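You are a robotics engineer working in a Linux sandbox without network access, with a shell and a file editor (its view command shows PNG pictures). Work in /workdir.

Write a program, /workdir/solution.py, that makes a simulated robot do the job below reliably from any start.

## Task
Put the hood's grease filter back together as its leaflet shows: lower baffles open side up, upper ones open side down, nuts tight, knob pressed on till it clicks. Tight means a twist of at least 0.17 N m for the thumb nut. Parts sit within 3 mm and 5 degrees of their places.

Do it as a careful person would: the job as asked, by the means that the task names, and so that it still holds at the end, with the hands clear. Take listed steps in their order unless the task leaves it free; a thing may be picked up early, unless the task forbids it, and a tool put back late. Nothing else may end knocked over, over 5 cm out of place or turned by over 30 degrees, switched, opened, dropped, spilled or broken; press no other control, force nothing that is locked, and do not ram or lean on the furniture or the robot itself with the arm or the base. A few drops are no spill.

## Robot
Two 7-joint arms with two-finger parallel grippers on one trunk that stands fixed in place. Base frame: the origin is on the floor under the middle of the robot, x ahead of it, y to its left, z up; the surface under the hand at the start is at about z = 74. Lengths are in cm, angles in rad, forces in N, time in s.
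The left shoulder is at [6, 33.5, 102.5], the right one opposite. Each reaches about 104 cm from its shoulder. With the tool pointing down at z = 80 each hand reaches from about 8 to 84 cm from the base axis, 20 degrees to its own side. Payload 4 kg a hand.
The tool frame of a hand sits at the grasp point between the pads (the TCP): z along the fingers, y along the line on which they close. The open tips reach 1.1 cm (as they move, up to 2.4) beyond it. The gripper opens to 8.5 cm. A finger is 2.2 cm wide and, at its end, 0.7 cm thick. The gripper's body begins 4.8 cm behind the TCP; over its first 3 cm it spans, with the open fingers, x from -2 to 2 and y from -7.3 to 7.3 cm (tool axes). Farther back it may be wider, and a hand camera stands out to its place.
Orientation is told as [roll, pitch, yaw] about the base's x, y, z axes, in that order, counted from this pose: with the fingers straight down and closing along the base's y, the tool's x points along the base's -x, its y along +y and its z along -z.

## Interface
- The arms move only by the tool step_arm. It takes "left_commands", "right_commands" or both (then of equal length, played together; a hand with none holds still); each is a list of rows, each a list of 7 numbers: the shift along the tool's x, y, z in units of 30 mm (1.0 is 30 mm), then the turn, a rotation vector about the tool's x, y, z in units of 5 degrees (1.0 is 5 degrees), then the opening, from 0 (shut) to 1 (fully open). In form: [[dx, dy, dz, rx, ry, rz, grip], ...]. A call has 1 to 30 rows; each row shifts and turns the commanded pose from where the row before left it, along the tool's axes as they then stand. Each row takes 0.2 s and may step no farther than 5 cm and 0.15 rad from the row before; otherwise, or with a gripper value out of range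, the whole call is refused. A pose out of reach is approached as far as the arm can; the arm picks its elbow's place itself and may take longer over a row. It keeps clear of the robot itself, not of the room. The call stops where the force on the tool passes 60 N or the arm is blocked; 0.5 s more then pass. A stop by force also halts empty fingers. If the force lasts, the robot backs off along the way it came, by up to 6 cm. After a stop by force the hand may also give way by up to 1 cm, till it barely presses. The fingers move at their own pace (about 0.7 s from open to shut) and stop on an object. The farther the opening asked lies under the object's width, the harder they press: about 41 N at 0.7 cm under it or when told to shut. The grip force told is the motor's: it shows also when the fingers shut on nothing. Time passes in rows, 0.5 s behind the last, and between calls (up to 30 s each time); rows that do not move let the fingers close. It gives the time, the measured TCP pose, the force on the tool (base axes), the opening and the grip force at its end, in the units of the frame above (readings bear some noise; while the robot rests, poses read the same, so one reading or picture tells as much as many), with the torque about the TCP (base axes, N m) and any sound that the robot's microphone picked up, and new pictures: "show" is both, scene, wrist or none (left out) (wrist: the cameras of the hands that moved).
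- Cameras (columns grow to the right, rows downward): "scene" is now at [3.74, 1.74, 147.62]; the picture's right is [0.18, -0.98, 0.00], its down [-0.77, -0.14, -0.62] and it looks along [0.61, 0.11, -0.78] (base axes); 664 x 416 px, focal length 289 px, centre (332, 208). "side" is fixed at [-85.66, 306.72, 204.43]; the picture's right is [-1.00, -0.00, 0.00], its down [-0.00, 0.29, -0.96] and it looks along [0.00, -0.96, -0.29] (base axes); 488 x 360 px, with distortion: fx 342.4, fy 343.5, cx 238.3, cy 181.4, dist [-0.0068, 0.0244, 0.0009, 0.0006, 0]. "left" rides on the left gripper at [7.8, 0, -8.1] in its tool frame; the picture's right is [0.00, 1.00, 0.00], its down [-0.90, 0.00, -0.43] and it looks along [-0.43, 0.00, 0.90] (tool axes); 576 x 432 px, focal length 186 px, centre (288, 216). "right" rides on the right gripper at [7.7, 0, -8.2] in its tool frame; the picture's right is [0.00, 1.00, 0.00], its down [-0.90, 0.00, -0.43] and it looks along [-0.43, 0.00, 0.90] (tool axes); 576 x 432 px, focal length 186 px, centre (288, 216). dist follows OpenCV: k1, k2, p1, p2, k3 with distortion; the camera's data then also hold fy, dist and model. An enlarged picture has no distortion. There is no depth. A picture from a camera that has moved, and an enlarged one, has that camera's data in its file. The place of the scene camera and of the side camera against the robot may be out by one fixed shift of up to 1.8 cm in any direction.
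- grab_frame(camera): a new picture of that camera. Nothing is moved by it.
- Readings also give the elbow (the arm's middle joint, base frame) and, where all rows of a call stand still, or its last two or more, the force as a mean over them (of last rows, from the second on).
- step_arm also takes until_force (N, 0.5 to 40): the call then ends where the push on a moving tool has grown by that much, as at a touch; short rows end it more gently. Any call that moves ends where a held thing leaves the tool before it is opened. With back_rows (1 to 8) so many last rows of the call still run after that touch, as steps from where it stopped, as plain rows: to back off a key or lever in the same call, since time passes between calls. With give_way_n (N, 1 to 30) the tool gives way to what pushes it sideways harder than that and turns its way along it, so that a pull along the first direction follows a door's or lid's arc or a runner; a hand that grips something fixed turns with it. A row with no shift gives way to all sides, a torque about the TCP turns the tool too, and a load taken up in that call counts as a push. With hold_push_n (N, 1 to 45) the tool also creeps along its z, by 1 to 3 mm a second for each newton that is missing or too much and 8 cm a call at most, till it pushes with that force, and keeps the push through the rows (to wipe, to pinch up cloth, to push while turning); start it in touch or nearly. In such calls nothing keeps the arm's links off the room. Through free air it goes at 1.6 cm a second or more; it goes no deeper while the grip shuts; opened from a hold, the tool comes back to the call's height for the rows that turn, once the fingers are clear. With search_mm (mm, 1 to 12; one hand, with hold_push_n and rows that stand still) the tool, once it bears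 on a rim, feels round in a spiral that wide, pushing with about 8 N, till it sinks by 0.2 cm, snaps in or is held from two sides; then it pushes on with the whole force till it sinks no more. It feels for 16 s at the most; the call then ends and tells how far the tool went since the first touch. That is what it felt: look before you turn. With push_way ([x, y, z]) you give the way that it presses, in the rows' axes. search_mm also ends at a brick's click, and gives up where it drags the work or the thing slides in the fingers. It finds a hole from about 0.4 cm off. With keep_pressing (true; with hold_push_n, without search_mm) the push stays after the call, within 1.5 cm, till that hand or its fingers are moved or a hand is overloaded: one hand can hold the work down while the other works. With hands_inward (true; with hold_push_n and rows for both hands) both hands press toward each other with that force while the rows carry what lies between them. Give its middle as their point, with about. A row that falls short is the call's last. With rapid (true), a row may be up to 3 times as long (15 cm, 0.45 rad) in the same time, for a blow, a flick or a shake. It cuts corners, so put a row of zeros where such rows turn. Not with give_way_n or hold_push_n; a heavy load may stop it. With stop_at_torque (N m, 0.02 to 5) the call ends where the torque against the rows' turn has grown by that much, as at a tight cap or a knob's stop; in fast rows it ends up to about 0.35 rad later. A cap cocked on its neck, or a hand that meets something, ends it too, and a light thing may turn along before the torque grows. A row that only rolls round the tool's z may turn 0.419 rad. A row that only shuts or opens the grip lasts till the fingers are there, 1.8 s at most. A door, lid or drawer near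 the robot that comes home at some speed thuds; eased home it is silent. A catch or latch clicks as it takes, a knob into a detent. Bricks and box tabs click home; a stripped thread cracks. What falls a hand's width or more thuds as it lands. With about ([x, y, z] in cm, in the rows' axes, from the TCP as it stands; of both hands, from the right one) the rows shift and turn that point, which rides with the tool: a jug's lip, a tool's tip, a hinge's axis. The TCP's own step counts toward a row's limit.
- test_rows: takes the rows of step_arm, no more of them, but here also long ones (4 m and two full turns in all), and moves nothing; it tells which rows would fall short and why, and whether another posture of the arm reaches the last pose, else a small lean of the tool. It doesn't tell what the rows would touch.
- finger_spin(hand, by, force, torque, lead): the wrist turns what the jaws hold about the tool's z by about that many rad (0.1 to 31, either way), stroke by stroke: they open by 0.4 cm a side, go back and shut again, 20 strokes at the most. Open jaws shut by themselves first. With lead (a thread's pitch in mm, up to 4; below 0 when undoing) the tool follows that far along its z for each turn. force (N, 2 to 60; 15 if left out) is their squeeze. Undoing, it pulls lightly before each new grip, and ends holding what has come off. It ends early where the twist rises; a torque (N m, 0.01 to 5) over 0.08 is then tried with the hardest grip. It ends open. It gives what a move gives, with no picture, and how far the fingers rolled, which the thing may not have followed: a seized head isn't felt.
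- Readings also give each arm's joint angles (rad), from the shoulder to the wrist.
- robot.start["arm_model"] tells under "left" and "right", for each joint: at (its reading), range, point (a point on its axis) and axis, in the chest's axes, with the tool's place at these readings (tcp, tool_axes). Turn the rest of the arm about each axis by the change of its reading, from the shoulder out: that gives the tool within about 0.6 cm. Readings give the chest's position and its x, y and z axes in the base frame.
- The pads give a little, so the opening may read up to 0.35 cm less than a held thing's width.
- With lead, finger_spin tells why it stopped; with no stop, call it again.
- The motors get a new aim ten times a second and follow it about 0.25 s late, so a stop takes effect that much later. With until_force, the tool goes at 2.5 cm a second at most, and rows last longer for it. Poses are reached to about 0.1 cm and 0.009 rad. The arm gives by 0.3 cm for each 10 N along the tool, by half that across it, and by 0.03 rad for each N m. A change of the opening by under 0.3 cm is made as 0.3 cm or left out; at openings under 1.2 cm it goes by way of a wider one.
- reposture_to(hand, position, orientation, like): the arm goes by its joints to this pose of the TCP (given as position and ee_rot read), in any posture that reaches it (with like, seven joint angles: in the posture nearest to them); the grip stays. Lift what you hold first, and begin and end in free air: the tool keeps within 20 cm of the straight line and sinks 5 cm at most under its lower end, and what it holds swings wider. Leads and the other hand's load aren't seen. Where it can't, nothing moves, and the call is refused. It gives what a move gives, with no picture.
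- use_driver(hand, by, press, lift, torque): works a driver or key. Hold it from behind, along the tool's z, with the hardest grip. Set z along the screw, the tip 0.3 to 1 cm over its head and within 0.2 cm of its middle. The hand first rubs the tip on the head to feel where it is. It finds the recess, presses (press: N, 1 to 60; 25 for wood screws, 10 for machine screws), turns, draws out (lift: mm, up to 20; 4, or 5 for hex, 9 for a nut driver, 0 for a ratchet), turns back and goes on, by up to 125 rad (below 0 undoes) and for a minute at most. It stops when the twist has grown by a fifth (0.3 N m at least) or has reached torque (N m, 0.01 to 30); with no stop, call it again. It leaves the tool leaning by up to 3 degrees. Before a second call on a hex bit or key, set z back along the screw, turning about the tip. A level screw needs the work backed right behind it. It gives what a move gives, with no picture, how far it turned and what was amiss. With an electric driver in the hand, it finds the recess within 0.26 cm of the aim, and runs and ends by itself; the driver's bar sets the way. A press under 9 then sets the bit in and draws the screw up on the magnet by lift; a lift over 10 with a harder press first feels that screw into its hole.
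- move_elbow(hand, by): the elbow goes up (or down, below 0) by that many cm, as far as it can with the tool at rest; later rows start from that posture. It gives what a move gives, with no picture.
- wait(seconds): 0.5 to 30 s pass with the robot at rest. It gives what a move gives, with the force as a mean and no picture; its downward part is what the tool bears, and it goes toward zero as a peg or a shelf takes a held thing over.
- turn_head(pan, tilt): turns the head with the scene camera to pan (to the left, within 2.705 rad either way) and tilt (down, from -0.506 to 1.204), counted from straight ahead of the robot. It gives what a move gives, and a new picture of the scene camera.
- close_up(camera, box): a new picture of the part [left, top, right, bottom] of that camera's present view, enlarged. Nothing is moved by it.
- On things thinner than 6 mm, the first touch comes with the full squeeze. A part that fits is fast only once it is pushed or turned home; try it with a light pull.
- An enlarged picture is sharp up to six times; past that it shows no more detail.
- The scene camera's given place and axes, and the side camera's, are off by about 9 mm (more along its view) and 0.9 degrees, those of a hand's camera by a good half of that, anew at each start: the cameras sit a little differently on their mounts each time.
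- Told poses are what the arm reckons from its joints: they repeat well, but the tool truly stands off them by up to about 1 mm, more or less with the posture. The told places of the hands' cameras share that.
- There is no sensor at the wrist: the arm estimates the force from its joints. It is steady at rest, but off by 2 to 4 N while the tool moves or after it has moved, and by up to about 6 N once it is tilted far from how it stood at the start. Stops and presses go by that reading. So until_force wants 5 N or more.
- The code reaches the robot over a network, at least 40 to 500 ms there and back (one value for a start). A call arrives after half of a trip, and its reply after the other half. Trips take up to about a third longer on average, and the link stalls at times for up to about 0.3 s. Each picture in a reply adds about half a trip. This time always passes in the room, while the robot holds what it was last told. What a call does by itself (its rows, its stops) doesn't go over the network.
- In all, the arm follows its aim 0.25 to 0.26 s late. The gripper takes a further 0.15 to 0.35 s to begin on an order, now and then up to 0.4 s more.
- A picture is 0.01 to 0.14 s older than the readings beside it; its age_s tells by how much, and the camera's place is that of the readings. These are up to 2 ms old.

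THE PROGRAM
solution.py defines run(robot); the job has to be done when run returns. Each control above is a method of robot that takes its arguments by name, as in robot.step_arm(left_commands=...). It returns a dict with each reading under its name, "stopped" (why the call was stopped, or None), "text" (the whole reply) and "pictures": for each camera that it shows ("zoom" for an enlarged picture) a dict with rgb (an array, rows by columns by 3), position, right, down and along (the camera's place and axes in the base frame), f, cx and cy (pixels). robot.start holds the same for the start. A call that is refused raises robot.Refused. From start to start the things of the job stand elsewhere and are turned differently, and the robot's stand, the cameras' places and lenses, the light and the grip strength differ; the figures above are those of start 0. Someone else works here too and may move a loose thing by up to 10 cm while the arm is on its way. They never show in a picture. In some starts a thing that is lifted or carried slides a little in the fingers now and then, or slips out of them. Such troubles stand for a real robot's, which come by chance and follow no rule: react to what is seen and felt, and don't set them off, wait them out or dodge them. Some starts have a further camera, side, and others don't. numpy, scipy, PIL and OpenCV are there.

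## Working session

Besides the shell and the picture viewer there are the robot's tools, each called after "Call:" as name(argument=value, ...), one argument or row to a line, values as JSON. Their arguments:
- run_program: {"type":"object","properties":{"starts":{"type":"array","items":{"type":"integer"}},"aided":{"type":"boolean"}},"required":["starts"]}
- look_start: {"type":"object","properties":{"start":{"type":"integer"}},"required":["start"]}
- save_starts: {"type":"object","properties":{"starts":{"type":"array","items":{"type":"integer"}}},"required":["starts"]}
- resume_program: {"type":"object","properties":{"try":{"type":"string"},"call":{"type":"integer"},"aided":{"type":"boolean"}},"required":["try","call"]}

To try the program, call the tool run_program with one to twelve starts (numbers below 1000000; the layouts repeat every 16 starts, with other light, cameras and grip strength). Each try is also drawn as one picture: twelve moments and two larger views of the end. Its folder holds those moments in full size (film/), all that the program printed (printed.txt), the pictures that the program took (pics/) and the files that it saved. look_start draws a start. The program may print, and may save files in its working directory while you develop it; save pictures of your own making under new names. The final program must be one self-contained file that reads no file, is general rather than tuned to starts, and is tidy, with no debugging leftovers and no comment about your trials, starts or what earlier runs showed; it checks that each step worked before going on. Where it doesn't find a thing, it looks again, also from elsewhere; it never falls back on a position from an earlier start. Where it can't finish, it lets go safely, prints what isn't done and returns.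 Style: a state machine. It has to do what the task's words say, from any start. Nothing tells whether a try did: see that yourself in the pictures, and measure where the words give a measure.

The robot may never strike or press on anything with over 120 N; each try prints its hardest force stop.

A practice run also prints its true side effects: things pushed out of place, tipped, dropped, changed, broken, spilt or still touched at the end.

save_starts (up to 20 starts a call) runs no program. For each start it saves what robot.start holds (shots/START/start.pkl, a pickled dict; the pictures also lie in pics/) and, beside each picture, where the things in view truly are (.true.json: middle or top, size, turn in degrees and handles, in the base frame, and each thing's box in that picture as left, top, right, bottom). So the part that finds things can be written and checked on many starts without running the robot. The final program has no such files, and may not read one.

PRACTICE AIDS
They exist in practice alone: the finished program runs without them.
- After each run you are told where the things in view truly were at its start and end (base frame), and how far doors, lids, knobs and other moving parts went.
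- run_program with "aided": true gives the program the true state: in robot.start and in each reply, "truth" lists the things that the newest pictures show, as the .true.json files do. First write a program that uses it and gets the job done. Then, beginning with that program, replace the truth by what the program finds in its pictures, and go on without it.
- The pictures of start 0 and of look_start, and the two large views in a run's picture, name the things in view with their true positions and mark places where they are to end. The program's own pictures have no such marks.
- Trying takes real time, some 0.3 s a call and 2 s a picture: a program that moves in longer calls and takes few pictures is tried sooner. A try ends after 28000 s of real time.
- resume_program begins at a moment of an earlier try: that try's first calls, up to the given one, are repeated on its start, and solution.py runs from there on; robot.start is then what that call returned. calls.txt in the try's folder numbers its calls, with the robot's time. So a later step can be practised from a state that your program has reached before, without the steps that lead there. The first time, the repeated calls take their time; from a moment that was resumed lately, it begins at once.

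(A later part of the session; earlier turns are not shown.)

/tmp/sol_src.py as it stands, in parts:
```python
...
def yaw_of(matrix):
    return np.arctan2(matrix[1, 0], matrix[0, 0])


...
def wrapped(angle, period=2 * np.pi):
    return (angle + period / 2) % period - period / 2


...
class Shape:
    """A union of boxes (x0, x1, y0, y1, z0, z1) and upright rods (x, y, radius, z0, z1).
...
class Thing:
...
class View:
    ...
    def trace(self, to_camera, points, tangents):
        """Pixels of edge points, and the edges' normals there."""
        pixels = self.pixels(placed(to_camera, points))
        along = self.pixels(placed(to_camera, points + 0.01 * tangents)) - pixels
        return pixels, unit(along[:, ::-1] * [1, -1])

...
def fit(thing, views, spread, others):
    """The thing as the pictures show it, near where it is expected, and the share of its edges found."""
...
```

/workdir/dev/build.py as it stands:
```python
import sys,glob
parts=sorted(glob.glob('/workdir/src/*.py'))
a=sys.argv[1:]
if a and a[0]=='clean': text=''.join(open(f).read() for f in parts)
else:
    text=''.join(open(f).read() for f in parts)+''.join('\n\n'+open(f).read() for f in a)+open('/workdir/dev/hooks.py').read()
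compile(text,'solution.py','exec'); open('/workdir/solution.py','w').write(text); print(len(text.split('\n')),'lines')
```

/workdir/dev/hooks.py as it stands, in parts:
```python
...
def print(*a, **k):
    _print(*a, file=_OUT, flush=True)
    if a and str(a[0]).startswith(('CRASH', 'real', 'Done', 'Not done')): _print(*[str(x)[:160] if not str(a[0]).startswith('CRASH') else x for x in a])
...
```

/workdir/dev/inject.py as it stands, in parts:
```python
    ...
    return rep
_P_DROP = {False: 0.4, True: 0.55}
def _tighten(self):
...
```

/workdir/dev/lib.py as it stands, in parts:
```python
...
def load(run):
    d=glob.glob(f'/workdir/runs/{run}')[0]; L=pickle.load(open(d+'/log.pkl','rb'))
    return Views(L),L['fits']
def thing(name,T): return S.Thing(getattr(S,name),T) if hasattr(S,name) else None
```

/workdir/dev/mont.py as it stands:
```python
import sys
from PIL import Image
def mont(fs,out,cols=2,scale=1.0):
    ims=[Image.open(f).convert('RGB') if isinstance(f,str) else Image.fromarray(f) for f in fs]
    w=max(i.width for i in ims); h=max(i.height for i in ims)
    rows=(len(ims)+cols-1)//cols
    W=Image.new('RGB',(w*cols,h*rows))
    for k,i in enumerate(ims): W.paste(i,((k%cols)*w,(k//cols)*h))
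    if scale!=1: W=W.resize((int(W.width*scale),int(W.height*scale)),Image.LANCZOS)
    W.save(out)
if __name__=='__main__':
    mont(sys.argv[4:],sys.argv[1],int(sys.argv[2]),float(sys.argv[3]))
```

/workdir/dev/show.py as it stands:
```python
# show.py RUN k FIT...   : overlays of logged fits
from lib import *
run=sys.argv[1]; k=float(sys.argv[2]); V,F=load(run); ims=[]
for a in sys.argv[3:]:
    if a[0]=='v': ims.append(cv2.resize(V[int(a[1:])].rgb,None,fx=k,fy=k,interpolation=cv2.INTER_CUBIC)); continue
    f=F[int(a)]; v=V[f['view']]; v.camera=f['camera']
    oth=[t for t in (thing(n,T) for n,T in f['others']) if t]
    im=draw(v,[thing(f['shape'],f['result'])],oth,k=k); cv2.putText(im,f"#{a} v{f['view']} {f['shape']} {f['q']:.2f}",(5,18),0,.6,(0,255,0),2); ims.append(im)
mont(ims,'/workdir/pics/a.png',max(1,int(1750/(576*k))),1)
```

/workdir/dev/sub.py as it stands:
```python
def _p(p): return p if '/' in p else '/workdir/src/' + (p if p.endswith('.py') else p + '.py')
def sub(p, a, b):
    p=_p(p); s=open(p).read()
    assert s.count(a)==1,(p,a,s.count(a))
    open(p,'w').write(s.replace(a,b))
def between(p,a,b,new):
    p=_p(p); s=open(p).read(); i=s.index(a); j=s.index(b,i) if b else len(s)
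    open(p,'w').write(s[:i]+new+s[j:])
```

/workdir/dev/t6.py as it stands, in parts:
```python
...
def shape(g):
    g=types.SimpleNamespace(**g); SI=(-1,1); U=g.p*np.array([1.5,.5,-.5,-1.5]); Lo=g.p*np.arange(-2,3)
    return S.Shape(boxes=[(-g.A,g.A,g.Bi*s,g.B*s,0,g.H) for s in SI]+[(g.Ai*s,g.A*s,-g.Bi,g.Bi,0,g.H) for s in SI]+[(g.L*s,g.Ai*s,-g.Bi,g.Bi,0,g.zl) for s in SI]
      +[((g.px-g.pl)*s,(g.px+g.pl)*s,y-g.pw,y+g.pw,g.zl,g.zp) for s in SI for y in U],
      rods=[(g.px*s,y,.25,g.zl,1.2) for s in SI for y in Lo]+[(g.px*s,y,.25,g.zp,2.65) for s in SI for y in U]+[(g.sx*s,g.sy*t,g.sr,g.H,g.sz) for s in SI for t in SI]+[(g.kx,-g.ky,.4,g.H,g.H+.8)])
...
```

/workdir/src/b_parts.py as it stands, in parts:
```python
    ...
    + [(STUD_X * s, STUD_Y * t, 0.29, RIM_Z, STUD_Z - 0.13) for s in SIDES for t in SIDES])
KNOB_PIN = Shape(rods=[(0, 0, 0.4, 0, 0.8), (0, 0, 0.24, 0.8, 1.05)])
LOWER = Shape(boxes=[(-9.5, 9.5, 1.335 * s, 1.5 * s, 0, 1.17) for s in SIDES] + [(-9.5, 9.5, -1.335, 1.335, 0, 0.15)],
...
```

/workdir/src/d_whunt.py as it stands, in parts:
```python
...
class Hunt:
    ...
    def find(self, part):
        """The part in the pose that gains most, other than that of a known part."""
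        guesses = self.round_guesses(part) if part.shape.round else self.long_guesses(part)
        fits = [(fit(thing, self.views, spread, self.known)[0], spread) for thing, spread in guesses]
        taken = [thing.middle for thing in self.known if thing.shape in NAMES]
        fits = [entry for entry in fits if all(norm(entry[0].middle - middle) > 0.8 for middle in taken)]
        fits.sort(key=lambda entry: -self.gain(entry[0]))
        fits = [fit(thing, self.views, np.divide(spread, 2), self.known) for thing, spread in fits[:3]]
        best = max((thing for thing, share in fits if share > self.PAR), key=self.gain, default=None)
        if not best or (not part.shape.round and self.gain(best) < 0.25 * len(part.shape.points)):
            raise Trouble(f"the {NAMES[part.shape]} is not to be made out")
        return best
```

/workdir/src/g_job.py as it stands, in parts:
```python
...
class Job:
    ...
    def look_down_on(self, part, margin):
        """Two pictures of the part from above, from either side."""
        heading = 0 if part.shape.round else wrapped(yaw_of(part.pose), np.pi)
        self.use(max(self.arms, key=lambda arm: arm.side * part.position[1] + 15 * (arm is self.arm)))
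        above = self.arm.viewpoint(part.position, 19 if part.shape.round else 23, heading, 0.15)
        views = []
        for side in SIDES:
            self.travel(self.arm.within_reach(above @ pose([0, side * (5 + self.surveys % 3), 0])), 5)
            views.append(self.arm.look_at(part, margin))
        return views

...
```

View /workdir/pics/a.png

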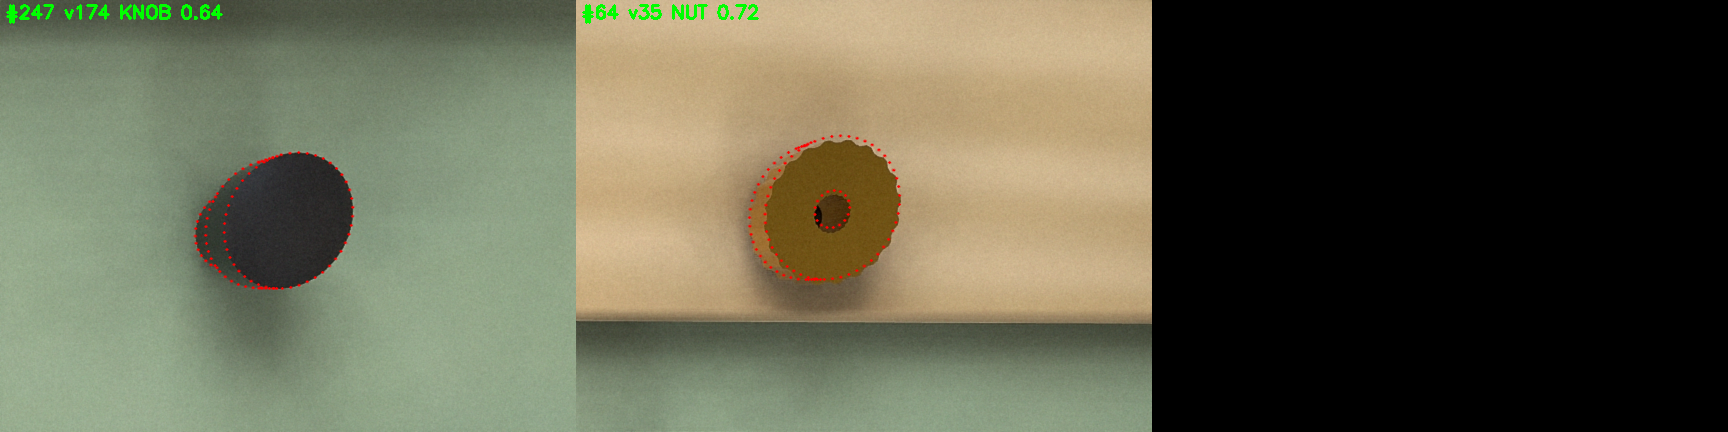

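```bash
cd /workdir; grep "^loose" runs/019_start13/trace.txt | sed 's/.*upper b[^]]*])//' | cut -c1-330; grep -n "BAR" runs/019_start13/trace.txt | sed -n 5,14p | cut -c1-130; cat > dev/shares.py <<'EOF'
import sys,glob,re,collections,numpy as np
Q=collections.defaultdict(list)
for f in sorted(sum((glob.glob(f'/workdir/runs/{a}/trace.txt') for a in sys.argv[1:]),[])):
    st=None; cur={}
    for l in open(f):
        if l.startswith('state'):
            if st=='examine' and cur:
                k=max(cur,key=cur.get); Q[(st,k)].append(cur[k])
            st=l.split()[1]; cur={}
        m=re.match(r'\s+fit#(\d+) v\S+ (\w+) q=(\S+)',l)
        if m:
            if st=='examine': cur[m[2]]=max(cur.get(m[2],0),float(m[3]))
            elif st not in('survey','prepare','hunt'): Q[(st,m[2])].append(float(m[3]))
for k,v in sorted(Q.items()): print(k,len(v),'low',np.sort(v)[:6],'med',np.median(v))
EOF
python3 dev/shares.py '019*'
```

```text
, ('lower b', [70.2, 19.4, 75.2]), ('clamp b', [56.4, -13.0, 75.2]), ('clamp b', [56.4, 17.0, 75.2]), ('thumb n', [49.8, -11.2, 75.2]), ('thumb n', [43.2, 16.0, 74.0]), ('thumb n', [41.5, -2.8, 74.0]), ('thumb n', [43.2, 6.0, 74.0]), ('knob', [51.0, 1.0, 75.2])]
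, ('lower b', [70.3, 41.8, 75.2]), ('lower b', [70.3, 36.2, 75.2]), ('lower b', [70.2, 19.4, 75.2]), ('clamp b', [53.8, 8.7, 75.2]), ('clamp b', [56.6, -28.0, 75.2]), ('thumb n', [49.5, -11.5, 75.2]), ('thumb n', [43.5, 16.0, 74.0]), ('thumb n', [41.8, -3.0, 74.0]), ('thumb n', [43.2, 6.0, 74.0]), ('knob', [50.8, 1.0, 75.2])]
101:    fit#33 v18 BAR q=0.94 at [56.232, -27.795, 80.415, -0.001, 0.0, 1.567] d=[-0.039, 0.108, -0.054, -0.001, -0.0, -0.004]
115:    fit#34 v19 BAR q=0.94 at [56.395, 17.013, 75.247, 0.0, -0.0, 1.569] d=[-0.002, 0.027, 0.047, 0.0, -0.0, -0.001]
123:    fit#35 v21 BAR q=1.00 at [56.415, 17.03, 75.264, 0.0, 0.001, -1.573] d=[-0.016, 0.02, 0.018, 0.0, 0.001, -0.0]
164:    fit#55 v24 BAR q=0.97 at [53.838, 8.733, 75.179, 0.001, 0.001, -1.556] d=[0.011, -0.163, -0.021, 0.0, 0.001, -0.02]
165:    fit#56 v26 BAR q=0.94 at [56.573, -28.017, 75.168, 0.001, 0.0, -1.565] d=[0.011, -0.178, -0.032, 0.001, 0.001, -0.03]
176:    fit#57 v27 BAR q=0.92 at [53.848, 8.79, 75.204, -0.002, -0.001, -1.557] d=[-0.056, 0.011, 0.004, -0.001, -0.001, -0.001]
181:    fit#58 v29 BAR q=0.98 at [53.856, 8.827, 75.267, -0.001, -0.0, -1.557] d=[-0.037, 0.009, 0.063, 0.0, 0.001, -0.0]
188:    fit#59 v30 BAR q=1.00 at [37.281, 11.8, 80.543, -0.006, 0.004, -1.571] d=[-0.004, -0.021, -0.026, 0.0, -0.002, -0.003]
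585:    fit#203 v128 BAR q=0.90 at [56.521, -27.974, 75.256, -0.001, -0.0, -1.567] d=[-0.044, -0.052, 0.056, -0.001, -0.001, -0.00
595:    fit#204 v130 BAR q=1.00 at [56.509, -27.905, 75.256, -0.0, 0.001, 1.574] d=[0.068, 0.012, -0.001, 0.0, 0.0, -0.001]
('check_nut', 'FRAME') 44 low [0.62 0.65 0.66 0.67 0.68 0.68] med 0.75
('check_nut', 'NUT') 44 low [0.96 0.97 0.97 0.98 0.98 0.98] med 0.99
('check_seat', 'BAR') 22 low [0.78 0.84 0.9  0.91 0.92 0.93] med 0.95
('check_seat', 'FRAME') 121 low [0.67 0.68 0.69 0.7  0.71 0.71] med 0.78
('check_seat', 'LOWER') 55 low [0.81 0.83 0.86 0.87 0.88 0.88] med 0.96
('check_seat', 'UPPER') 44 low [0.83 0.84 0.85 0.87 0.87 0.88] med 0.92
('draw_frame', 'FRAME') 22 low [0.75 0.76 0.76 0.77 0.78 0.79] med 0.82
('examine', 'BAR') 43 low [0.62 0.71 0.75 0.76 0.76 0.77] med 0.86
('examine', 'KNOB') 13 low [0.64 0.75 0.83 0.89 0.89 0.9 ] med 0.9
('examine', 'LOWER') 57 low [0.8  0.82 0.83 0.86 0.87 0.87] med 0.91
('examine', 'NUT') 61 low [0.71 0.72 0.75 0.77 0.82 0.86] med 0.95
('examine', 'UPPER') 47 low [0.75 0.78 0.78 0.78 0.8  0.8 ] med 0.88
('insert', 'BAR') 46 low [0.75 0.84 0.91 0.92 0.93 0.93] med 0.96
('insert', 'FRAME') 267 low [0.59 0.62 0.63 0.63 0.64 0.64] med 0.78
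('insert', 'KNOB') 23 low [0.81 0.81 0.81 0.82 0.83 0.84] med 0.86
('insert', 'LOWER') 110 low [0.8  0.8  0.8  0.81 0.81 0.81] med 0.94
('insert', 'UPPER') 88 low [0.78 0.79 0.79 0.81 0.82 0.84] med 0.91
('pick_up', 'BAR') 43 low [0.88 0.89 0.89 0.9  0.9  0.9 ] med 0.98
('pick_up', 'KNOB') 13 low [0.81 0.87 0.88 0.9  0.91 0.92] med 0.92
('pick_up', 'LOWER') 57 low [0.   0.   0.82 0.88 0.9  0.9 ] med 0.95
('pick_up', 'NUT') 60 low [0.   0.91 0.91 0.92 0.93 0.94] med 0.99
('pick_up', 'UPPER') 45 low [0.8  0.8  0.8  0.81 0.81 0.82] med 0.91
('press_knob', 'FRAME') 22 low [0.61 0.66 0.67 0.68 0.68 0.69] med 0.725
('press_knob', 'KNOB') 22 low [0.84 0.86 0.87 0.88 0.88 0.89] med 0.9
('return_frame', 'FRAME') 22 low [0.68 0.68 0.71 0.73 0.75 0.76] med 0.78
('set_down', 'BAR') 20 low [0.8  0.86 0.86 0.89 0.89 0.91] med 0.94
('set_down', 'KNOB') 2 low [0.83 0.86] med 0.845
('set_down', 'NUT') 14 low [0.89 0.92 0.93 0.94 0.95 0.96] med 0.98
('set_on_stud', 'FRAME') 44 low [0.59 0.62 0.63 0.63 0.65 0.66] med 0.72
('set_on_stud', 'NUT') 44 low [0.94 0.95 0.95 0.95 0.96 0.96] med 0.98
```

```bash
cd /workdir; grep -n KNOB_PIN runs/019_start11/trace.txt runs/019_start15/trace.txt | cut -c1-170; cd dev; python3 show.py 019_start11 1 $(grep KNOB_PIN ../runs/019_start11/trace.txt | sed 's/.*fit#\([0-9]*\).*/\1/') v9
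```

```text
runs/019_start11/trace.txt:46:    fit#9 v9 KNOB_PIN q=0.57 at [70.509, -10.194, 77.427, 0.001, -0.0, -0.001] d=[0.003, 0.013, -0.001, 0.0, 0.0, 0.0]
runs/019_start11/trace.txt:48:    fit#10 v10 KNOB_PIN q=0.41 at [70.48, 12.909, 77.439, 0.001, -0.0, -0.001] d=[-0.057, -0.084, -0.002, 0.0, 0.0, 0.0]
runs/019_start15/trace.txt:47:    fit#10 v9 KNOB_PIN q=0.64 at [70.441, -10.034, 77.456, -0.001, -0.002, 0.002] d=[-0.032, 0.058, -0.003, 0.0, 0.0, -0.0]
runs/019_start15/trace.txt:49:    fit#11 v10 KNOB_PIN q=0.40 at [70.357, 13.027, 77.437, -0.001, -0.002, 0.002] d=[-0.071, -0.081, -0.003, 0.0, 0.0, -0.0]
```

View /workdir/pics/a.png

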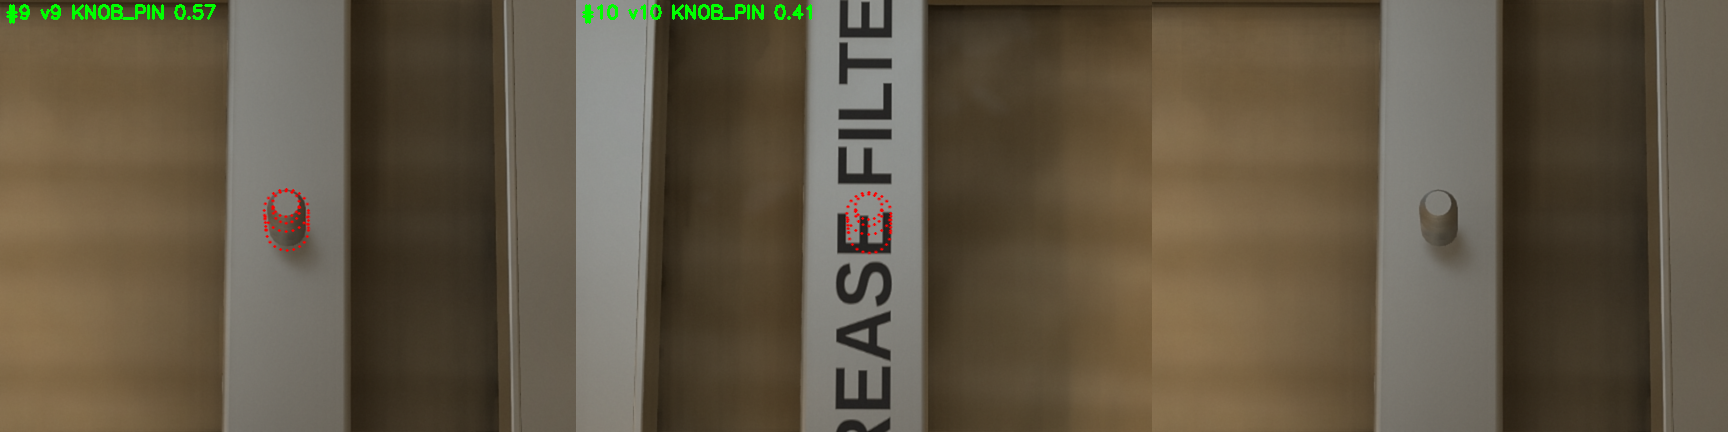

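```bash
cd /workdir/dev; cat lib.py | head -30; cat > x3.py <<'EOF'
from lib import *
import glob,itertools
data=[]
for run in sorted(glob.glob('/workdir/runs/019*')):
    V,F=load(run.split('/')[-1]); pair=[]
    for f in F:
        if f['shape']=='KNOB_PIN':
            v=V[f['view']]; v.camera=f['camera']; pair.append((v,f['prior'],[thing(n,T) for n,T in f['others']]))
    data.append(pair); del V,F
def test(shape,which=(0,1),n=11):
    return np.array([[fit(Thing(shape,p[k][1]),[p[k][0]],(0.06,0.06,0.02,0,0,0),p[k][2])[1] for k in which] for p in data[:n]])
res=[]
for r,h,r2,h2 in itertools.product((0.33,0.35),(0.7,0.85),(0.22,0.24),(0.95,1.05)):
    q=test(Shape(rods=[(0,0,r,0,h)],holes=[(0,0,r2,h2)]),(0,),4); res.append((q.mean(),r,h,r2,h2)); print(res[-1],flush=True)
_,r,h,r2,h2=max(res); print(test(Shape(rods=[(0,0,r,0,h)],holes=[(0,0,r2,h2)])).T.round(2))
print(test(Shape(rods=[(0,0,r,0,h),(0,0,r2,h,h2)])).T.round(2))
EOF
timeout 550 python3 x3.py
```

```text
import sys, glob, pickle, types, os
sys.path.insert(0,'/workdir/dev')
from mont import mont
import numpy as np, cv2
np.set_printoptions(precision=3,suppress=True,linewidth=170)
def source(): return ''.join(open(f).read() for f in sorted(glob.glob('/workdir/src/*.py')))
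def module():
    m=types.ModuleType('sol'); sys.modules['sol']=m
    open('/tmp/sol_src.py','w').write(source())
    exec(compile(source(),'/tmp/sol_src.py','exec'),m.__dict__); return m
S=module()
from scipy.spatial.transform import Rotation as Rot
def tool(last,h): return S.pose(last[h+'_position'],Rot.from_euler('xyz',last[h+'_ee_rot']).as_matrix()@np.diag([-1.,1,-1]))
def old(run,fix=np.zeros(6)):
    out=[]
    for e in pickle.load(open(f'/workdir/runs/{run}_start3/log.pkl','rb')):
        h=e['hand']; v=S.View(e['pic'],S.nudge(np.array(fix)),S.Thing(S.gripper_shape(e['last'][h+'_gripper_width']),tool(e['last'],h))); v.e=e; out.append(v)
    return out
def draw(v,things,others=(),k=1.5,cols=((255,0,0),(0,255,255),(255,255,0),(255,0,255))):
    im=cv2.resize(v.rgb,None,fx=k,fy=k,interpolation=cv2.INTER_CUBIC)
    for j,t in enumerate(things):
        oth=[o for o in list(others)+list(things) if o is not t]
        if t is v.gripper: P=t.points()
        else: P=S.placed(t.pose,v.visible_edges(t,oth)[0])
        for q in v.project(P):
            if abs(q).max()<5000: cv2.circle(im,tuple(np.round(((q+.5)*k-.5)*16).astype(int).tolist()),13,cols[j%len(cols)],-1,cv2.LINE_AA,4)
    return im
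def six(T): return np.r_[T[:3,3],S.turn_vector(T)]
class Views:
    def __init__(s,L): s.L=L; s.E=L['views']Traceback (most recent call last):
  File "/workdir/dev/x3.py", line 14, in <module>
    q=test(Shape(rods=[(0,0,r,0,h)],holes=[(0,0,r2,h2)]),(0,),4); res.append((q.mean(),r,h,r2,h2)); print(res[-1],flush=True)
           ^^^^^
NameError: name 'Shape' is not defined
```

```bash
cd /workdir/dev; sed -i 's/^import glob,itertools/import glob,itertools\nShape,Thing,fit=S.Shape,S.Thing,S.fit/' x3.py; timeout 550 python3 x3.py
```

```text
(np.float64(0.8645833333333334), 0.33, 0.7, 0.22, 0.95)
(np.float64(0.8072916666666666), 0.33, 0.7, 0.22, 1.05)
(np.float64(0.8724489795918368), 0.33, 0.7, 0.24, 0.95)
(np.float64(0.8214285714285714), 0.33, 0.7, 0.24, 1.05)
(np.float64(0.885), 0.33, 0.85, 0.22, 0.95)
(np.float64(0.88), 0.33, 0.85, 0.22, 1.05)
(np.float64(0.8872549019607843), 0.33, 0.85, 0.24, 0.95)
(np.float64(0.8872549019607843), 0.33, 0.85, 0.24, 1.05)
(np.float64(0.89), 0.35, 0.7, 0.22, 0.95)
(np.float64(0.905), 0.35, 0.7, 0.22, 1.05)
(np.float64(0.892156862745098), 0.35, 0.7, 0.24, 0.95)
(np.float64(0.9019607843137255), 0.35, 0.7, 0.24, 1.05)
(np.float64(0.875), 0.35, 0.85, 0.22, 0.95)
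(np.float64(0.8798076923076923), 0.35, 0.85, 0.22, 1.05)
(np.float64(0.8820754716981133), 0.35, 0.85, 0.24, 0.95)
(np.float64(0.8820754716981133), 0.35, 0.85, 0.24, 1.05)
[[0.9  0.9  0.9  0.92 0.88 0.94 0.9  0.94 0.86 0.88 0.92]
 [0.38 0.52 0.48 0.38 0.5  0.44 0.5  0.46 0.41 0.36 0.5 ]]
[[0.82 0.82 0.85 0.85 0.8  0.85 0.8  0.89 0.8  0.82 0.83]
 [0.4  0.44 0.38 0.34 0.4  0.39 0.45 0.36 0.43 0.41 0.43]]
```

```bash
cd /workdir/dev; cat > e1.py <<'EOF'
from sub import *
sub('b_parts','rods=[(0, 0, 0.4, 0, 0.8), (0, 0, 0.24, 0.8, 1.05)]','rods=[(0, 0, 0.35, 0, 0.7), (0, 0, 0.22, 0.7, 1.05)]')
sub('d_whunt','''        best = max((thing for thing, share in fits if share > self.PAR), key=self.gain, default=None)
''','''        least = 0.5 if part.shape.round else self.PAR
        best = max((thing for thing, share in fits if share > least), key=self.gain, default=None)
''')
sub('g_job','''        """Two pictures of the part from above, from either side."""
        heading = 0 if part.shape.round else wrapped(yaw_of(part.pose), np.pi)
''','''        """Two pictures of the part from above, from either side, and after each trouble from other places."""
        heading = 0.6 * np.sin(2 * self.troubles) if part.shape.round else wrapped(yaw_of(part.pose), np.pi)
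''')
sub('g_job','(5 + self.surveys % 3)','(5 + self.troubles % 3)')
sub('/workdir/dev/inject.py','_P_DROP = {False: 0.4, True: 0.55}','_P_DROP = {False: 0.2, True: 0.35}; _LIMIT = 2700')
EOF
python3 e1.py; cd ..; python3 dev/build.py dev/inject.py
```

```text
1899 lines
```

Call:
run_program(
  starts=[1,5,9,12,14,2,7,11],
  aided=true,
)

```text
start 1: the program ran to its end; ended at 1237 s after 724 calls; force stops 0; side effects: none; picture: runs/020_start1/film.png
truly, at the start (base frame, cm): filter frame middle [69.5, 1.1, 77.2], turned -89.0 degrees; baffle middle [68.9, 18.6, 75.8], turned -89.0 degrees; baffle middle [68.8, 24.2, 75.8], turned -89.0 degrees; baffle middle [68.7, 29.8, 75.8], turned -89.0 degrees; baffle middle [68.7, 35.4, 75.8], turned -89.0 degrees; baffle middle [68.6, 41.0, 75.8], turned -89.0 degrees; baffle middle [69.2, -16.4, 75.8], turned 91.0 degrees; baffle middle [69.3, -22.2, 75.8], turned 91.0 degrees; baffle middle [69.3, -28.0, 75.8], turned 91.0 degrees; baffle middle [69.4, -33.8, 75.8], turned 91.0 degrees; clamp bar middle [55.1, 15.9, 75.6], turned -89.0 degrees; clamp bar middle [55.4, -14.1, 75.6], turned -89.0 degrees; thumb nut middle [42.8, 15.4, 74.7], turned -55.0 degrees; thumb nut middle [41.0, 0.4, 74.7], turned -8.0 degrees; thumb nut middle [49.9, -6.1, 75.9], turned -89.0 degrees; thumb nut middle [48.8, -15.4, 75.9], turned 39.0 degrees
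truly, at the end (base frame, cm): filter frame middle [69.2, 0.9, 77.2], turned -90.0 degrees; baffle middle [69.2, -7.6, 76.2], turned -90.0 degrees; baffle middle [69.1, 9.4, 76.2], turned -90.0 degrees; baffle middle [69.1, -3.4, 76.2], turned -90.0 degrees; baffle middle [69.1, 0.8, 76.2], turned -90.0 degrees; baffle middle [69.1, 5.1, 76.2], turned -90.0 degrees; baffle middle [69.1, 7.2, 76.8], turned 91.0 degrees; baffle middle [69.2, 3.0, 76.8], turned 90.0 degrees; baffle middle [69.2, -1.2, 76.8], turned 91.0 degrees; baffle middle [69.2, -5.5, 76.8], turned 90.0 degrees; clamp bar middle [77.9, 1.0, 77.9], turned -90.0 degrees; clamp bar middle [60.5, 0.8, 77.9], turned -90.0 degrees; thumb nut middle [77.9, 12.6, 79.5], turned 168.0 degrees; thumb nut middle [60.3, 12.5, 79.5], turned -158.0 degrees; thumb nut middle [60.5, -10.7, 79.5], turned 156.0 degrees; thumb nut middle [78.1, -10.6, 79.5], turned -105.0 degrees
Done: the filter is together.
real time 1759 troubles 2 cpu 186

start 5: the program ran to its end; ended at 1159 s after 714 calls; force stops 0; side effects: gf nut3 is still touched; picture: runs/020_start5/film.png
truly, at the start (base frame, cm): filter frame middle [70.5, 1.5, 77.2], turned -90.0 degrees; baffle middle [70.0, 19.0, 75.8], turned -90.0 degrees; baffle middle [70.0, 24.6, 75.8], turned -90.0 degrees; baffle middle [70.0, 30.2, 75.8], turned -90.0 degrees; baffle middle [70.0, 35.8, 75.8], turned -90.0 degrees; baffle middle [70.4, 43.6, 75.8], turned 77.0 degrees; baffle middle [70.0, -16.0, 75.8], turned 90.0 degrees; baffle middle [70.0, -21.8, 75.8], turned 90.0 degrees; baffle middle [70.0, -27.6, 75.8], turned 90.0 degrees; baffle middle [70.0, -33.4, 75.8], turned 90.0 degrees; clamp bar middle [56.2, 16.5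, 75.6], turned -90.0 degrees; clamp bar middle [56.2, -13.5, 75.6], turned -90.0 degrees; thumb nut middle [50.8, 8.5, 75.9], turned -90.0 degrees; thumb nut middle [44.0, 11.5, 74.7], turned -78.0 degrees; thumb nut middle [44.3, -2.3, 74.7], turned -4.0 degrees; thumb nut middle [51.2, -15.2, 75.9], turned 56.0 degrees
truly, at the end (base frame, cm): filter frame middle [60.4, 1.6, 77.2], turned -90.0 degrees; baffle middle [60.3, -6.8, 76.2], turned -90.0 degrees; baffle middle [60.4, 10.0, 76.2], turned -90.0 degrees; baffle middle [60.3, -2.7, 76.2], turned -90.0 degrees; baffle middle [60.4, 1.5, 76.2], turned -90.0 degrees; baffle middle [60.4, 5.8, 76.2], turned 90.0 degrees; baffle middle [60.4, 7.9, 76.8], turned 90.0 degrees; baffle middle [60.4, 3.6, 76.8], turned 90.0 degrees; baffle middle [60.4, -0.5, 76.8], turned 90.0 degrees; baffle middle [60.3, -4.8, 76.8], turned 90.0 degrees; clamp bar middle [69.2, 1.5, 77.9], turned -90.0 degrees; clamp bar middle [51.6, 1.7, 77.9], turned -90.0 degrees; thumb nut middle [39.0, 8.5, 74.7], turned -157.0 degrees; thumb nut middle [69.2, 13.1, 79.6], turned -86.0 degrees; thumb nut middle [69.2, -10.1, 79.5], turned -166.0 degrees; thumb nut middle [50.0, 10.1, 91.0], turned 1.0 degrees
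CRASH Traceback (most recent call last):
  File "solution.py", line 1894, in run
    try: _run(_REC)
         ~~~~^^^^^^
  File "solution.py", line 1789, in run
    state = state()
  File "solution.py", line 1604, in turn_over
    taker.set_opening(grip.opening)
    ~~~~~~~~~~~~~~~~~^^^^^^^^^^^^^^
  File "solution.py", line 945, in set_opening
    self.play([self.aim])
    ~~~~~~~~~^^^^^^^^^^^^
  File "solution.py", line 905, in play
    if self.run_rows(poses, **options):
       ~~~~~~~~~~~~~^^^^^^^^^^^^^^^^^^
  File "solution.py", line 897, in run_rows
    self.reply = self.robot.step_arm(**{f"{self.name}_commands": rows}, **options)
                 ~~~~~~~~~~~~~~~~~~~^^^^^^^^^^^^^^^^^^^^^^^^^^^^^^^^^^^^^^^^^^^^^^
  File "solution.py", line 1859, in call
    rep = (globals().get('_inject') or (lambda r, name, k: getattr(r, name)(**k)))(s.r, name, k); s.n += 1
  File "solution.py", line 1811, in _inject
    key = job.arm.name + '_commands'; rows = k[key]
                                             ~^^^^^
KeyError: 'left_commands'

real time 1555 troubles 4 cpu 163

start 9: the program ran to its end; ended at 1799 s after 940 calls; force stops 0; side effects: none; picture: runs/020_start9/film.png
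truly, at the start (base frame, cm): filter frame middle [75.5, 6.5, 77.2], turned -90.0 degrees; baffle middle [75.0, 24.0, 75.8], turned -90.0 degrees; baffle middle [75.0, 29.6, 75.8], turned -90.0 degrees; baffle middle [75.0, 35.2, 75.8], turned -90.0 degrees; baffle middle [75.0, 40.8, 75.8], turned -90.0 degrees; baffle middle [68.9, 50.2, 75.8], turned 88.0 degrees; baffle middle [75.0, -11.0, 75.8], turned 90.0 degrees; baffle middle [75.0, -16.8, 75.8], turned 90.0 degrees; baffle middle [75.0, -22.6, 75.8], turned 90.0 degrees; baffle middle [75.0, -28.4, 75.8], turned 90.0 degrees; clamp bar middle [61.2, 21.5, 75.6], turned -90.0 degrees; clamp bar middle [61.2, -8.5, 75.6], turned -90.0 degrees; thumb nut middle [47.2, 18.8, 74.7], turned -54.0 degrees; thumb nut middle [45.9, 12.8, 74.7], turned -97.0 degrees; thumb nut middle [46.3, 1.0, 74.7], turned 31.0 degrees; thumb nut middle [51.8, -5.6, 75.2], turned -107.0 degrees
truly, at the end (base frame, cm): filter frame middle [75.1, 6.4, 77.2], turned -90.0 degrees; baffle middle [75.0, -2.0, 76.2], turned -91.0 degrees; baffle middle [75.0, 14.8, 76.2], turned -90.0 degrees; baffle middle [75.0, 2.1, 76.2], turned -91.0 degrees; baffle middle [75.1, 6.4, 76.2], turned -91.0 degrees; baffle middle [75.1, 10.6, 76.2], turned 89.0 degrees; baffle middle [75.0, 12.7, 76.8], turned 90.0 degrees; baffle middle [75.1, 8.5, 76.8], turned 89.0 degrees; baffle middle [75.1, 4.3, 76.8], turned 90.0 degrees; baffle middle [75.0, 0.1, 76.8], turned 89.0 degrees; clamp bar middle [66.4, 6.5, 77.9], turned -90.0 degrees; clamp bar middle [83.8, 6.2, 77.9], turned -90.0 degrees; thumb nut middle [83.9, 17.9, 79.5], turned 173.0 degrees; thumb nut middle [66.2, -5.2, 79.5], turned 105.0 degrees; thumb nut middle [83.8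, -5.3, 79.5], turned -47.0 degrees; thumb nut middle [66.3, 18.0, 79.5], turned 65.0 degrees
Done: the filter is together.
real time 2117 troubles 9 cpu 197

start 12: the program ran to its end; ended at 2315 s after 1300 calls; force stops 0; side effects: none; picture: runs/020_start12/film.png
truly, at the start (base frame, cm): filter frame middle [70.5, 1.5, 77.2], turned -90.0 degrees; baffle middle [70.0, 19.0, 75.8], turned -90.0 degrees; baffle middle [70.0, 24.6, 75.8], turned -90.0 degrees; baffle middle [70.0, 30.2, 75.8], turned -90.0 degrees; baffle middle [70.0, 35.8, 75.8], turned -90.0 degrees; baffle middle [69.5, 47.0, 75.4], turned 98.0 degrees; baffle middle [70.0, -16.0, 75.8], turned 90.0 degrees; baffle middle [70.0, -21.8, 75.8], turned 90.0 degrees; baffle middle [70.0, -27.6, 75.8], turned 90.0 degrees; baffle middle [70.0, -33.4, 75.8], turned 90.0 degrees; clamp bar middle [56.2, 16.5, 75.6], turned -90.0 degrees; clamp bar middle [56.2, -13.5, 75.6], turned -90.0 degrees; thumb nut middle [41.0, -6.1, 74.7], turned -12.0 degrees; thumb nut middle [42.9, 0.8, 74.7], turned 108.0 degrees; thumb nut middle [44.3, 8.7, 74.7], turned 133.0 degrees; thumb nut middle [48.7, -10.0, 75.9], turned 124.0 degrees
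truly, at the end (base frame, cm): filter frame middle [70.2, 1.4, 77.2], turned -91.0 degrees; baffle middle [70.0, -7.0, 76.2], turned -90.0 degrees; baffle middle [70.2, 9.8, 76.2], turned -90.0 degrees; baffle middle [70.1, 5.7, 76.2], turned -90.0 degrees; baffle middle [70.0, -2.8, 76.2], turned -90.0 degrees; baffle middle [70.1, 1.4, 76.2], turned 90.0 degrees; baffle middle [70.2, 7.8, 76.8], turned 90.0 degrees; baffle middle [70.1, 3.6, 76.8], turned 89.0 degrees; baffle middle [70.2, -0.6, 76.8], turned 90.0 degrees; baffle middle [70.0, -4.9, 76.8], turned 90.0 degrees; clamp bar middle [78.9, 1.3, 77.9], turned -90.0 degrees; clamp bar middle [61.5, 1.4, 77.9], turned -91.0 degrees; thumb nut middle [78.9, -10.3, 79.5], turned -174.0 degrees; thumb nut middle [61.3, -10.1, 79.5], turned -122.0 degrees; thumb nut middle [61.5, 13.1, 79.5], turned -1.0 degrees; thumb nut middle [79.1, 12.9, 79.5], turned -42.0 degrees
Done: the filter is together.
real time 2947 troubles 18 cpu 425

start 14: the program ran to its end; ended at 1066 s after 510 calls; force stops 0; side effects: gf low3 is still touched; picture: runs/020_start14/film.png
truly, at the start (base frame, cm): filter frame middle [70.5, 1.5, 77.2], turned -90.0 degrees; baffle middle [70.0, 19.0, 75.8], turned -90.0 degrees; baffle middle [70.0, 24.6, 75.8], turned -90.0 degrees; baffle middle [70.0, 30.2, 75.8], turned -90.0 degrees; baffle middle [70.0, 35.8, 75.8], turned -90.0 degrees; baffle middle [70.0, 46.4, 75.6], turned 118.0 degrees; baffle middle [70.0, -16.0, 75.8], turned 90.0 degrees; baffle middle [70.0, -21.8, 75.8], turned 90.0 degrees; baffle middle [70.0, -27.6, 75.8], turned 90.0 degrees; baffle middle [70.0, -33.4, 75.8], turned 90.0 degrees; clamp bar middle [56.2, 16.5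, 75.6], turned -90.0 degrees; clamp bar middle [56.2, -13.5, 75.6], turned -90.0 degrees; thumb nut middle [41.8, -3.2, 74.7], turned 164.0 degrees; thumb nut middle [43.8, 10.6, 74.7], turned 4.0 degrees; thumb nut middle [43.0, 5.3, 74.7], turned 45.0 degrees; thumb nut middle [46.5, -13.1, 75.1], turned 63.0 degrees
truly, at the end (base frame, cm): filter frame middle [60.5, 1.5, 77.2], turned -90.0 degrees; baffle middle [60.6, -7.0, 76.2], turned -90.0 degrees; baffle middle [60.5, 10.0, 76.2], turned -90.0 degrees; baffle middle [60.5, -2.7, 76.2], turned -90.0 degrees; baffle middle [50.0, 9.9, 91.1], turned -85.0 degrees; baffle middle [60.5, 1.6, 76.2], turned 90.0 degrees; baffle middle [70.0, -16.0, 75.8], turned 90.0 degrees; baffle middle [70.0, -21.8, 75.8], turned 90.0 degrees; baffle middle [70.0, -27.6, 75.8], turned 90.0 degrees; baffle middle [70.0, -33.4, 75.8], turned 90.0 degrees; clamp bar middle [37.2, 12.1, 74.4], turned -91.0 degrees; clamp bar middle [41.2, -19.7, 74.4], turned -90.0 degrees; thumb nut middle [41.8, -3.2, 74.7], turned 164.0 degrees; thumb nut middle [43.8, 10.6, 74.7], turned 4.0 degrees; thumb nut middle [43.0, 5.3, 74.7], turned 45.0 degrees; thumb nut middle [46.5, -13.1, 75.1], turned 62.0 degrees
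CRASH Traceback (most recent call last):
  File "solution.py", line 1894, in run
    try: _run(_REC)
         ~~~~^^^^^^
  File "solution.py", line 1789, in run
    state = state()
  File "solution.py", line 1604, in turn_over
    taker.set_opening(grip.opening)
    ~~~~~~~~~~~~~~~~~^^^^^^^^^^^^^^
  File "solution.py", line 945, in set_opening
    self.play([self.aim])
    ~~~~~~~~~^^^^^^^^^^^^
  File "solution.py", line 905, in play
    if self.run_rows(poses, **options):
       ~~~~~~~~~~~~~^^^^^^^^^^^^^^^^^^
  File "solution.py", line 897, in run_rows
    self.reply = self.robot.step_arm(**{f"{self.name}_commands": rows}, **options)
                 ~~~~~~~~~~~~~~~~~~~^^^^^^^^^^^^^^^^^^^^^^^^^^^^^^^^^^^^^^^^^^^^^^
  File "solution.py", line 1859, in call
    rep = (globals().get('_inject') or (lambda r, name, k: getattr(r, name)(**k)))(s.r, name, k); s.n += 1
  File "solution.py", line 1811, in _inject
    key = job.arm.name + '_commands'; rows = k[key]
                                             ~^^^^^
KeyError: 'left_commands'

real time 1364 troubles 8 cpu 188

start 2: the program ran to its end; ended at 1598 s after 958 calls; force stops 0; side effects: gf nut1 is still touched; picture: runs/020_start2/film.png
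truly, at the start (base frame, cm): filter frame middle [70.5, 6.5, 77.2], turned -90.0 degrees; baffle middle [70.0, 24.0, 75.8], turned -90.0 degrees; baffle middle [70.0, 29.6, 75.8], turned -90.0 degrees; baffle middle [70.0, 35.2, 75.8], turned -90.0 degrees; baffle middle [70.0, 40.8, 75.8], turned -90.0 degrees; baffle middle [72.7, 53.1, 74.6], turned 86.0 degrees; baffle middle [70.0, -11.0, 75.8], turned 90.0 degrees; baffle middle [70.0, -16.8, 75.8], turned 90.0 degrees; baffle middle [70.0, -22.6, 75.8], turned 90.0 degrees; baffle middle [70.0, -28.4, 75.8], turned 90.0 degrees; clamp bar middle [56.2, 21.5, 75.6], turned -90.0 degrees; clamp bar middle [56.2, -8.5, 75.6], turned -90.0 degrees; thumb nut middle [50.8, 13.5, 75.9], turned -90.0 degrees; thumb nut middle [41.0, 15.2, 74.7], turned -16.0 degrees; thumb nut middle [45.2, 1.2, 74.7], turned -13.0 degrees; thumb nut middle [46.7, -12.4, 75.2], turned -95.0 degrees
truly, at the end (base frame, cm): filter frame middle [58.3, 5.9, 77.2], turned -89.0 degrees; baffle middle [58.2, 10.1, 76.2], turned -89.0 degrees; baffle middle [58.6, -2.5, 76.2], turned -89.0 degrees; baffle middle [58.1, 14.3, 76.2], turned -89.0 degrees; baffle middle [58.4, 1.7, 76.2], turned -89.0 degrees; baffle middle [58.2, 5.9, 76.2], turned 91.0 degrees; baffle middle [58.2, 12.2, 76.8], turned 91.0 degrees; baffle middle [58.3, 8.1, 76.8], turned 91.0 degrees; baffle middle [58.4, 3.8, 76.8], turned 91.0 degrees; baffle middle [58.5, -0.4, 76.8], turned 91.0 degrees; clamp bar middle [49.6, 5.7, 77.9], turned -89.0 degrees; clamp bar middle [67.1, 6.2, 77.9], turned -88.0 degrees; thumb nut middle [66.8, 17.7, 79.5], turned 160.0 degrees; thumb nut middle [50.1, 10.1, 91.0], turned 0.0 degrees; thumb nut middle [45.2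, 1.2, 74.7], turned -13.0 degrees; thumb nut middle [67.4, -5.5, 79.5], turned -161.0 degrees
CRASH Traceback (most recent call last):
  File "solution.py", line 1894, in run
    try: _run(_REC)
         ~~~~^^^^^^
  File "solution.py", line 1789, in run
    state = state()
  File "solution.py", line 1604, in turn_over
    taker.set_opening(grip.opening)
    ~~~~~~~~~~~~~~~~~^^^^^^^^^^^^^^
  File "solution.py", line 945, in set_opening
    self.play([self.aim])
    ~~~~~~~~~^^^^^^^^^^^^
  File "solution.py", line 905, in play
    if self.run_rows(poses, **options):
       ~~~~~~~~~~~~~^^^^^^^^^^^^^^^^^^
  File "solution.py", line 897, in run_rows
    self.reply = self.robot.step_arm(**{f"{self.name}_commands": rows}, **options)
                 ~~~~~~~~~~~~~~~~~~~^^^^^^^^^^^^^^^^^^^^^^^^^^^^^^^^^^^^^^^^^^^^^^
  File "solution.py", line 1859, in call
    rep = (globals().get('_inject') or (lambda r, name, k: getattr(r, name)(**k)))(s.r, name, k); s.n += 1
  File "solution.py", line 1811, in _inject
    key = job.arm.name + '_commands'; rows = k[key]
                                             ~^^^^^
KeyError: 'left_commands'

real time 2041 troubles 11 cpu 276

start 7: the program ran to its end; ended at 632 s after 349 calls; force stops 0; side effects: gf low3 is still touched; picture: runs/020_start7/film.png
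truly, at the start (base frame, cm): filter frame middle [75.5, -3.5, 77.2], turned -90.0 degrees; baffle middle [75.0, 14.0, 75.8], turned -90.0 degrees; baffle middle [75.0, 19.6, 75.8], turned -90.0 degrees; baffle middle [75.0, 25.2, 75.8], turned -90.0 degrees; baffle middle [75.0, 30.8, 75.8], turned -90.0 degrees; baffle middle [75.0, 36.4, 75.8], turned -90.0 degrees; baffle middle [75.0, -21.0, 75.8], turned 90.0 degrees; baffle middle [75.0, -26.8, 75.8], turned 90.0 degrees; baffle middle [75.0, -32.6, 75.8], turned 90.0 degrees; baffle middle [75.0, -38.4, 75.8], turned 90.0 degrees; clamp bar middle [61.2, 11.5, 75.6], turned -90.0 degrees; clamp bar middle [62.2, -26.6, 75.6], turned 95.0 degrees; thumb nut middle [48.7, 5.1, 74.7], turned 66.0 degrees; thumb nut middle [46.9, -7.7, 74.7], turned 153.0 degrees; thumb nut middle [46.2, -1.6, 74.7], turned -155.0 degrees; thumb nut middle [53.7, -23.3, 75.9], turned -85.0 degrees
truly, at the end (base frame, cm): filter frame middle [62.1, -3.5, 77.2], turned -90.0 degrees; baffle middle [62.2, -11.9, 76.2], turned -90.0 degrees; baffle middle [62.0, 4.9, 76.2], turned -90.0 degrees; baffle middle [62.2, -7.8, 76.2], turned -90.0 degrees; baffle middle [50.0, 9.9, 91.0], turned -130.0 degrees; baffle middle [62.0, -3.5, 76.2], turned -90.0 degrees; baffle middle [75.0, -21.0, 75.8], turned 90.0 degrees; baffle middle [75.0, -26.8, 75.8], turned 90.0 degrees; baffle middle [75.0, -32.6, 75.8], turned 90.0 degrees; baffle middle [75.0, -38.4, 75.8], turned 90.0 degrees; clamp bar middle [47.8, 23.5, 74.4], turned -90.0 degrees; clamp bar middle [60.9, -32.7, 75.6], turned 90.0 degrees; thumb nut middle [48.7, 5.1, 74.7], turned 66.0 degrees; thumb nut middle [46.9, -7.7, 74.7], turned 153.0 degrees; thumb nut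 middle [46.2, -1.6, 74.7], turned -155.0 degrees; thumb nut middle [53.7, -23.3, 75.9], turned -85.0 degrees
CRASH Traceback (most recent call last):
  File "solution.py", line 1894, in run
    try: _run(_REC)
         ~~~~^^^^^^
  File "solution.py", line 1789, in run
    state = state()
  File "solution.py", line 1604, in turn_over
    taker.set_opening(grip.opening)
    ~~~~~~~~~~~~~~~~~^^^^^^^^^^^^^^
  File "solution.py", line 945, in set_opening
    self.play([self.aim])
    ~~~~~~~~~^^^^^^^^^^^^
  File "solution.py", line 905, in play
    if self.run_rows(poses, **options):
       ~~~~~~~~~~~~~^^^^^^^^^^^^^^^^^^
  File "solution.py", line 897, in run_rows
    self.reply = self.robot.step_arm(**{f"{self.name}_commands": rows}, **options)
                 ~~~~~~~~~~~~~~~~~~~^^^^^^^^^^^^^^^^^^^^^^^^^^^^^^^^^^^^^^^^^^^^^^
  File "solution.py", line 1859, in call
    rep = (globals().get('_inject') or (lambda r, name, k: getattr(r, name)(**k)))(s.r, name, k); s.n += 1
  File "solution.py", line 1811, in _inject
    key = job.arm.name + '_commands'; rows = k[key]
                                             ~^^^^^
KeyError: 'left_commands'

real time 952 troubles 2 cpu 84

start 11: the program ran to its end; ended at 595 s after 385 calls; force stops 0; side effects: gf high2 is still touched; picture: runs/020_start11/film.png
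truly, at the start (base frame, cm): filter frame middle [70.5, 1.5, 77.2], turned -90.0 degrees; baffle middle [70.0, 19.0, 75.8], turned -90.0 degrees; baffle middle [70.0, 24.6, 75.8], turned -90.0 degrees; baffle middle [70.0, 30.2, 75.8], turned -90.0 degrees; baffle middle [70.0, 35.8, 75.8], turned -90.0 degrees; baffle middle [72.5, 40.8, 75.8], turned -86.0 degrees; baffle middle [70.0, -16.0, 75.8], turned 90.0 degrees; baffle middle [70.0, -21.8, 75.8], turned 90.0 degrees; baffle middle [70.0, -27.6, 75.8], turned 90.0 degrees; baffle middle [70.0, -33.4, 75.8], turned 90.0 degrees; clamp bar middle [56.2, 16.5, 75.6], turned -90.0 degrees; clamp bar middle [66.3, -40.0, 75.6], turned -9.0 degrees; thumb nut middle [42.9, 16.8, 74.7], turned 114.0 degrees; thumb nut middle [44.5, 0.6, 74.7], turned -136.0 degrees; thumb nut middle [44.3, -4.6, 74.7], turned 62.0 degrees; thumb nut middle [50.8, -14.7, 75.9], turned -73.0 degrees
truly, at the end (base frame, cm): filter frame middle [60.5, 1.4, 77.2], turned -90.0 degrees; baffle middle [60.5, -7.1, 76.2], turned -90.0 degrees; baffle middle [60.4, 9.9, 76.2], turned -90.0 degrees; baffle middle [60.5, -2.9, 76.2], turned -90.0 degrees; baffle middle [60.4, 1.3, 76.2], turned -90.0 degrees; baffle middle [60.5, 5.6, 76.2], turned -90.0 degrees; baffle middle [60.4, 7.8, 76.8], turned 90.0 degrees; baffle middle [60.5, 3.6, 76.8], turned 90.0 degrees; baffle middle [50.0, 10.2, 91.0], turned 56.0 degrees; baffle middle [60.5, -0.7, 76.8], turned 90.0 degrees; clamp bar middle [56.3, 30.0, 75.6], turned -90.0 degrees; clamp bar middle [66.3, -40.0, 75.6], turned -10.0 degrees; thumb nut middle [42.9, 16.8, 74.7], turned 114.0 degrees; thumb nut middle [44.5, 0.6, 74.7], turned -136.0 degrees; thumb nut middle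 [44.3, -4.6, 74.7], turned 62.0 degrees; thumb nut middle [50.8, -14.7, 75.9], turned -73.0 degrees
CRASH Traceback (most recent call last):
  File "solution.py", line 1894, in run
    try: _run(_REC)
         ~~~~^^^^^^
  File "solution.py", line 1789, in run
    state = state()
  File "solution.py", line 1604, in turn_over
    taker.set_opening(grip.opening)
    ~~~~~~~~~~~~~~~~~^^^^^^^^^^^^^^
  File "solution.py", line 945, in set_opening
    self.play([self.aim])
    ~~~~~~~~~^^^^^^^^^^^^
  File "solution.py", line 905, in play
    if self.run_rows(poses, **options):
       ~~~~~~~~~~~~~^^^^^^^^^^^^^^^^^^
  File "solution.py", line 897, in run_rows
    self.reply = self.robot.step_arm(**{f"{self.name}_commands": rows}, **options)
                 ~~~~~~~~~~~~~~~~~~~^^^^^^^^^^^^^^^^^^^^^^^^^^^^^^^^^^^^^^^^^^^^^^
  File "solution.py", line 1859, in call
    rep = (globals().get('_inject') or (lambda r, name, k: getattr(r, name)(**k)))(s.r, name, k); s.n += 1
  File "solution.py", line 1811, in _inject
    key = job.arm.name + '_commands'; rows = k[key]
                                             ~^^^^^
KeyError: 'right_commands'

real time 981 troubles 2 cpu 78
```

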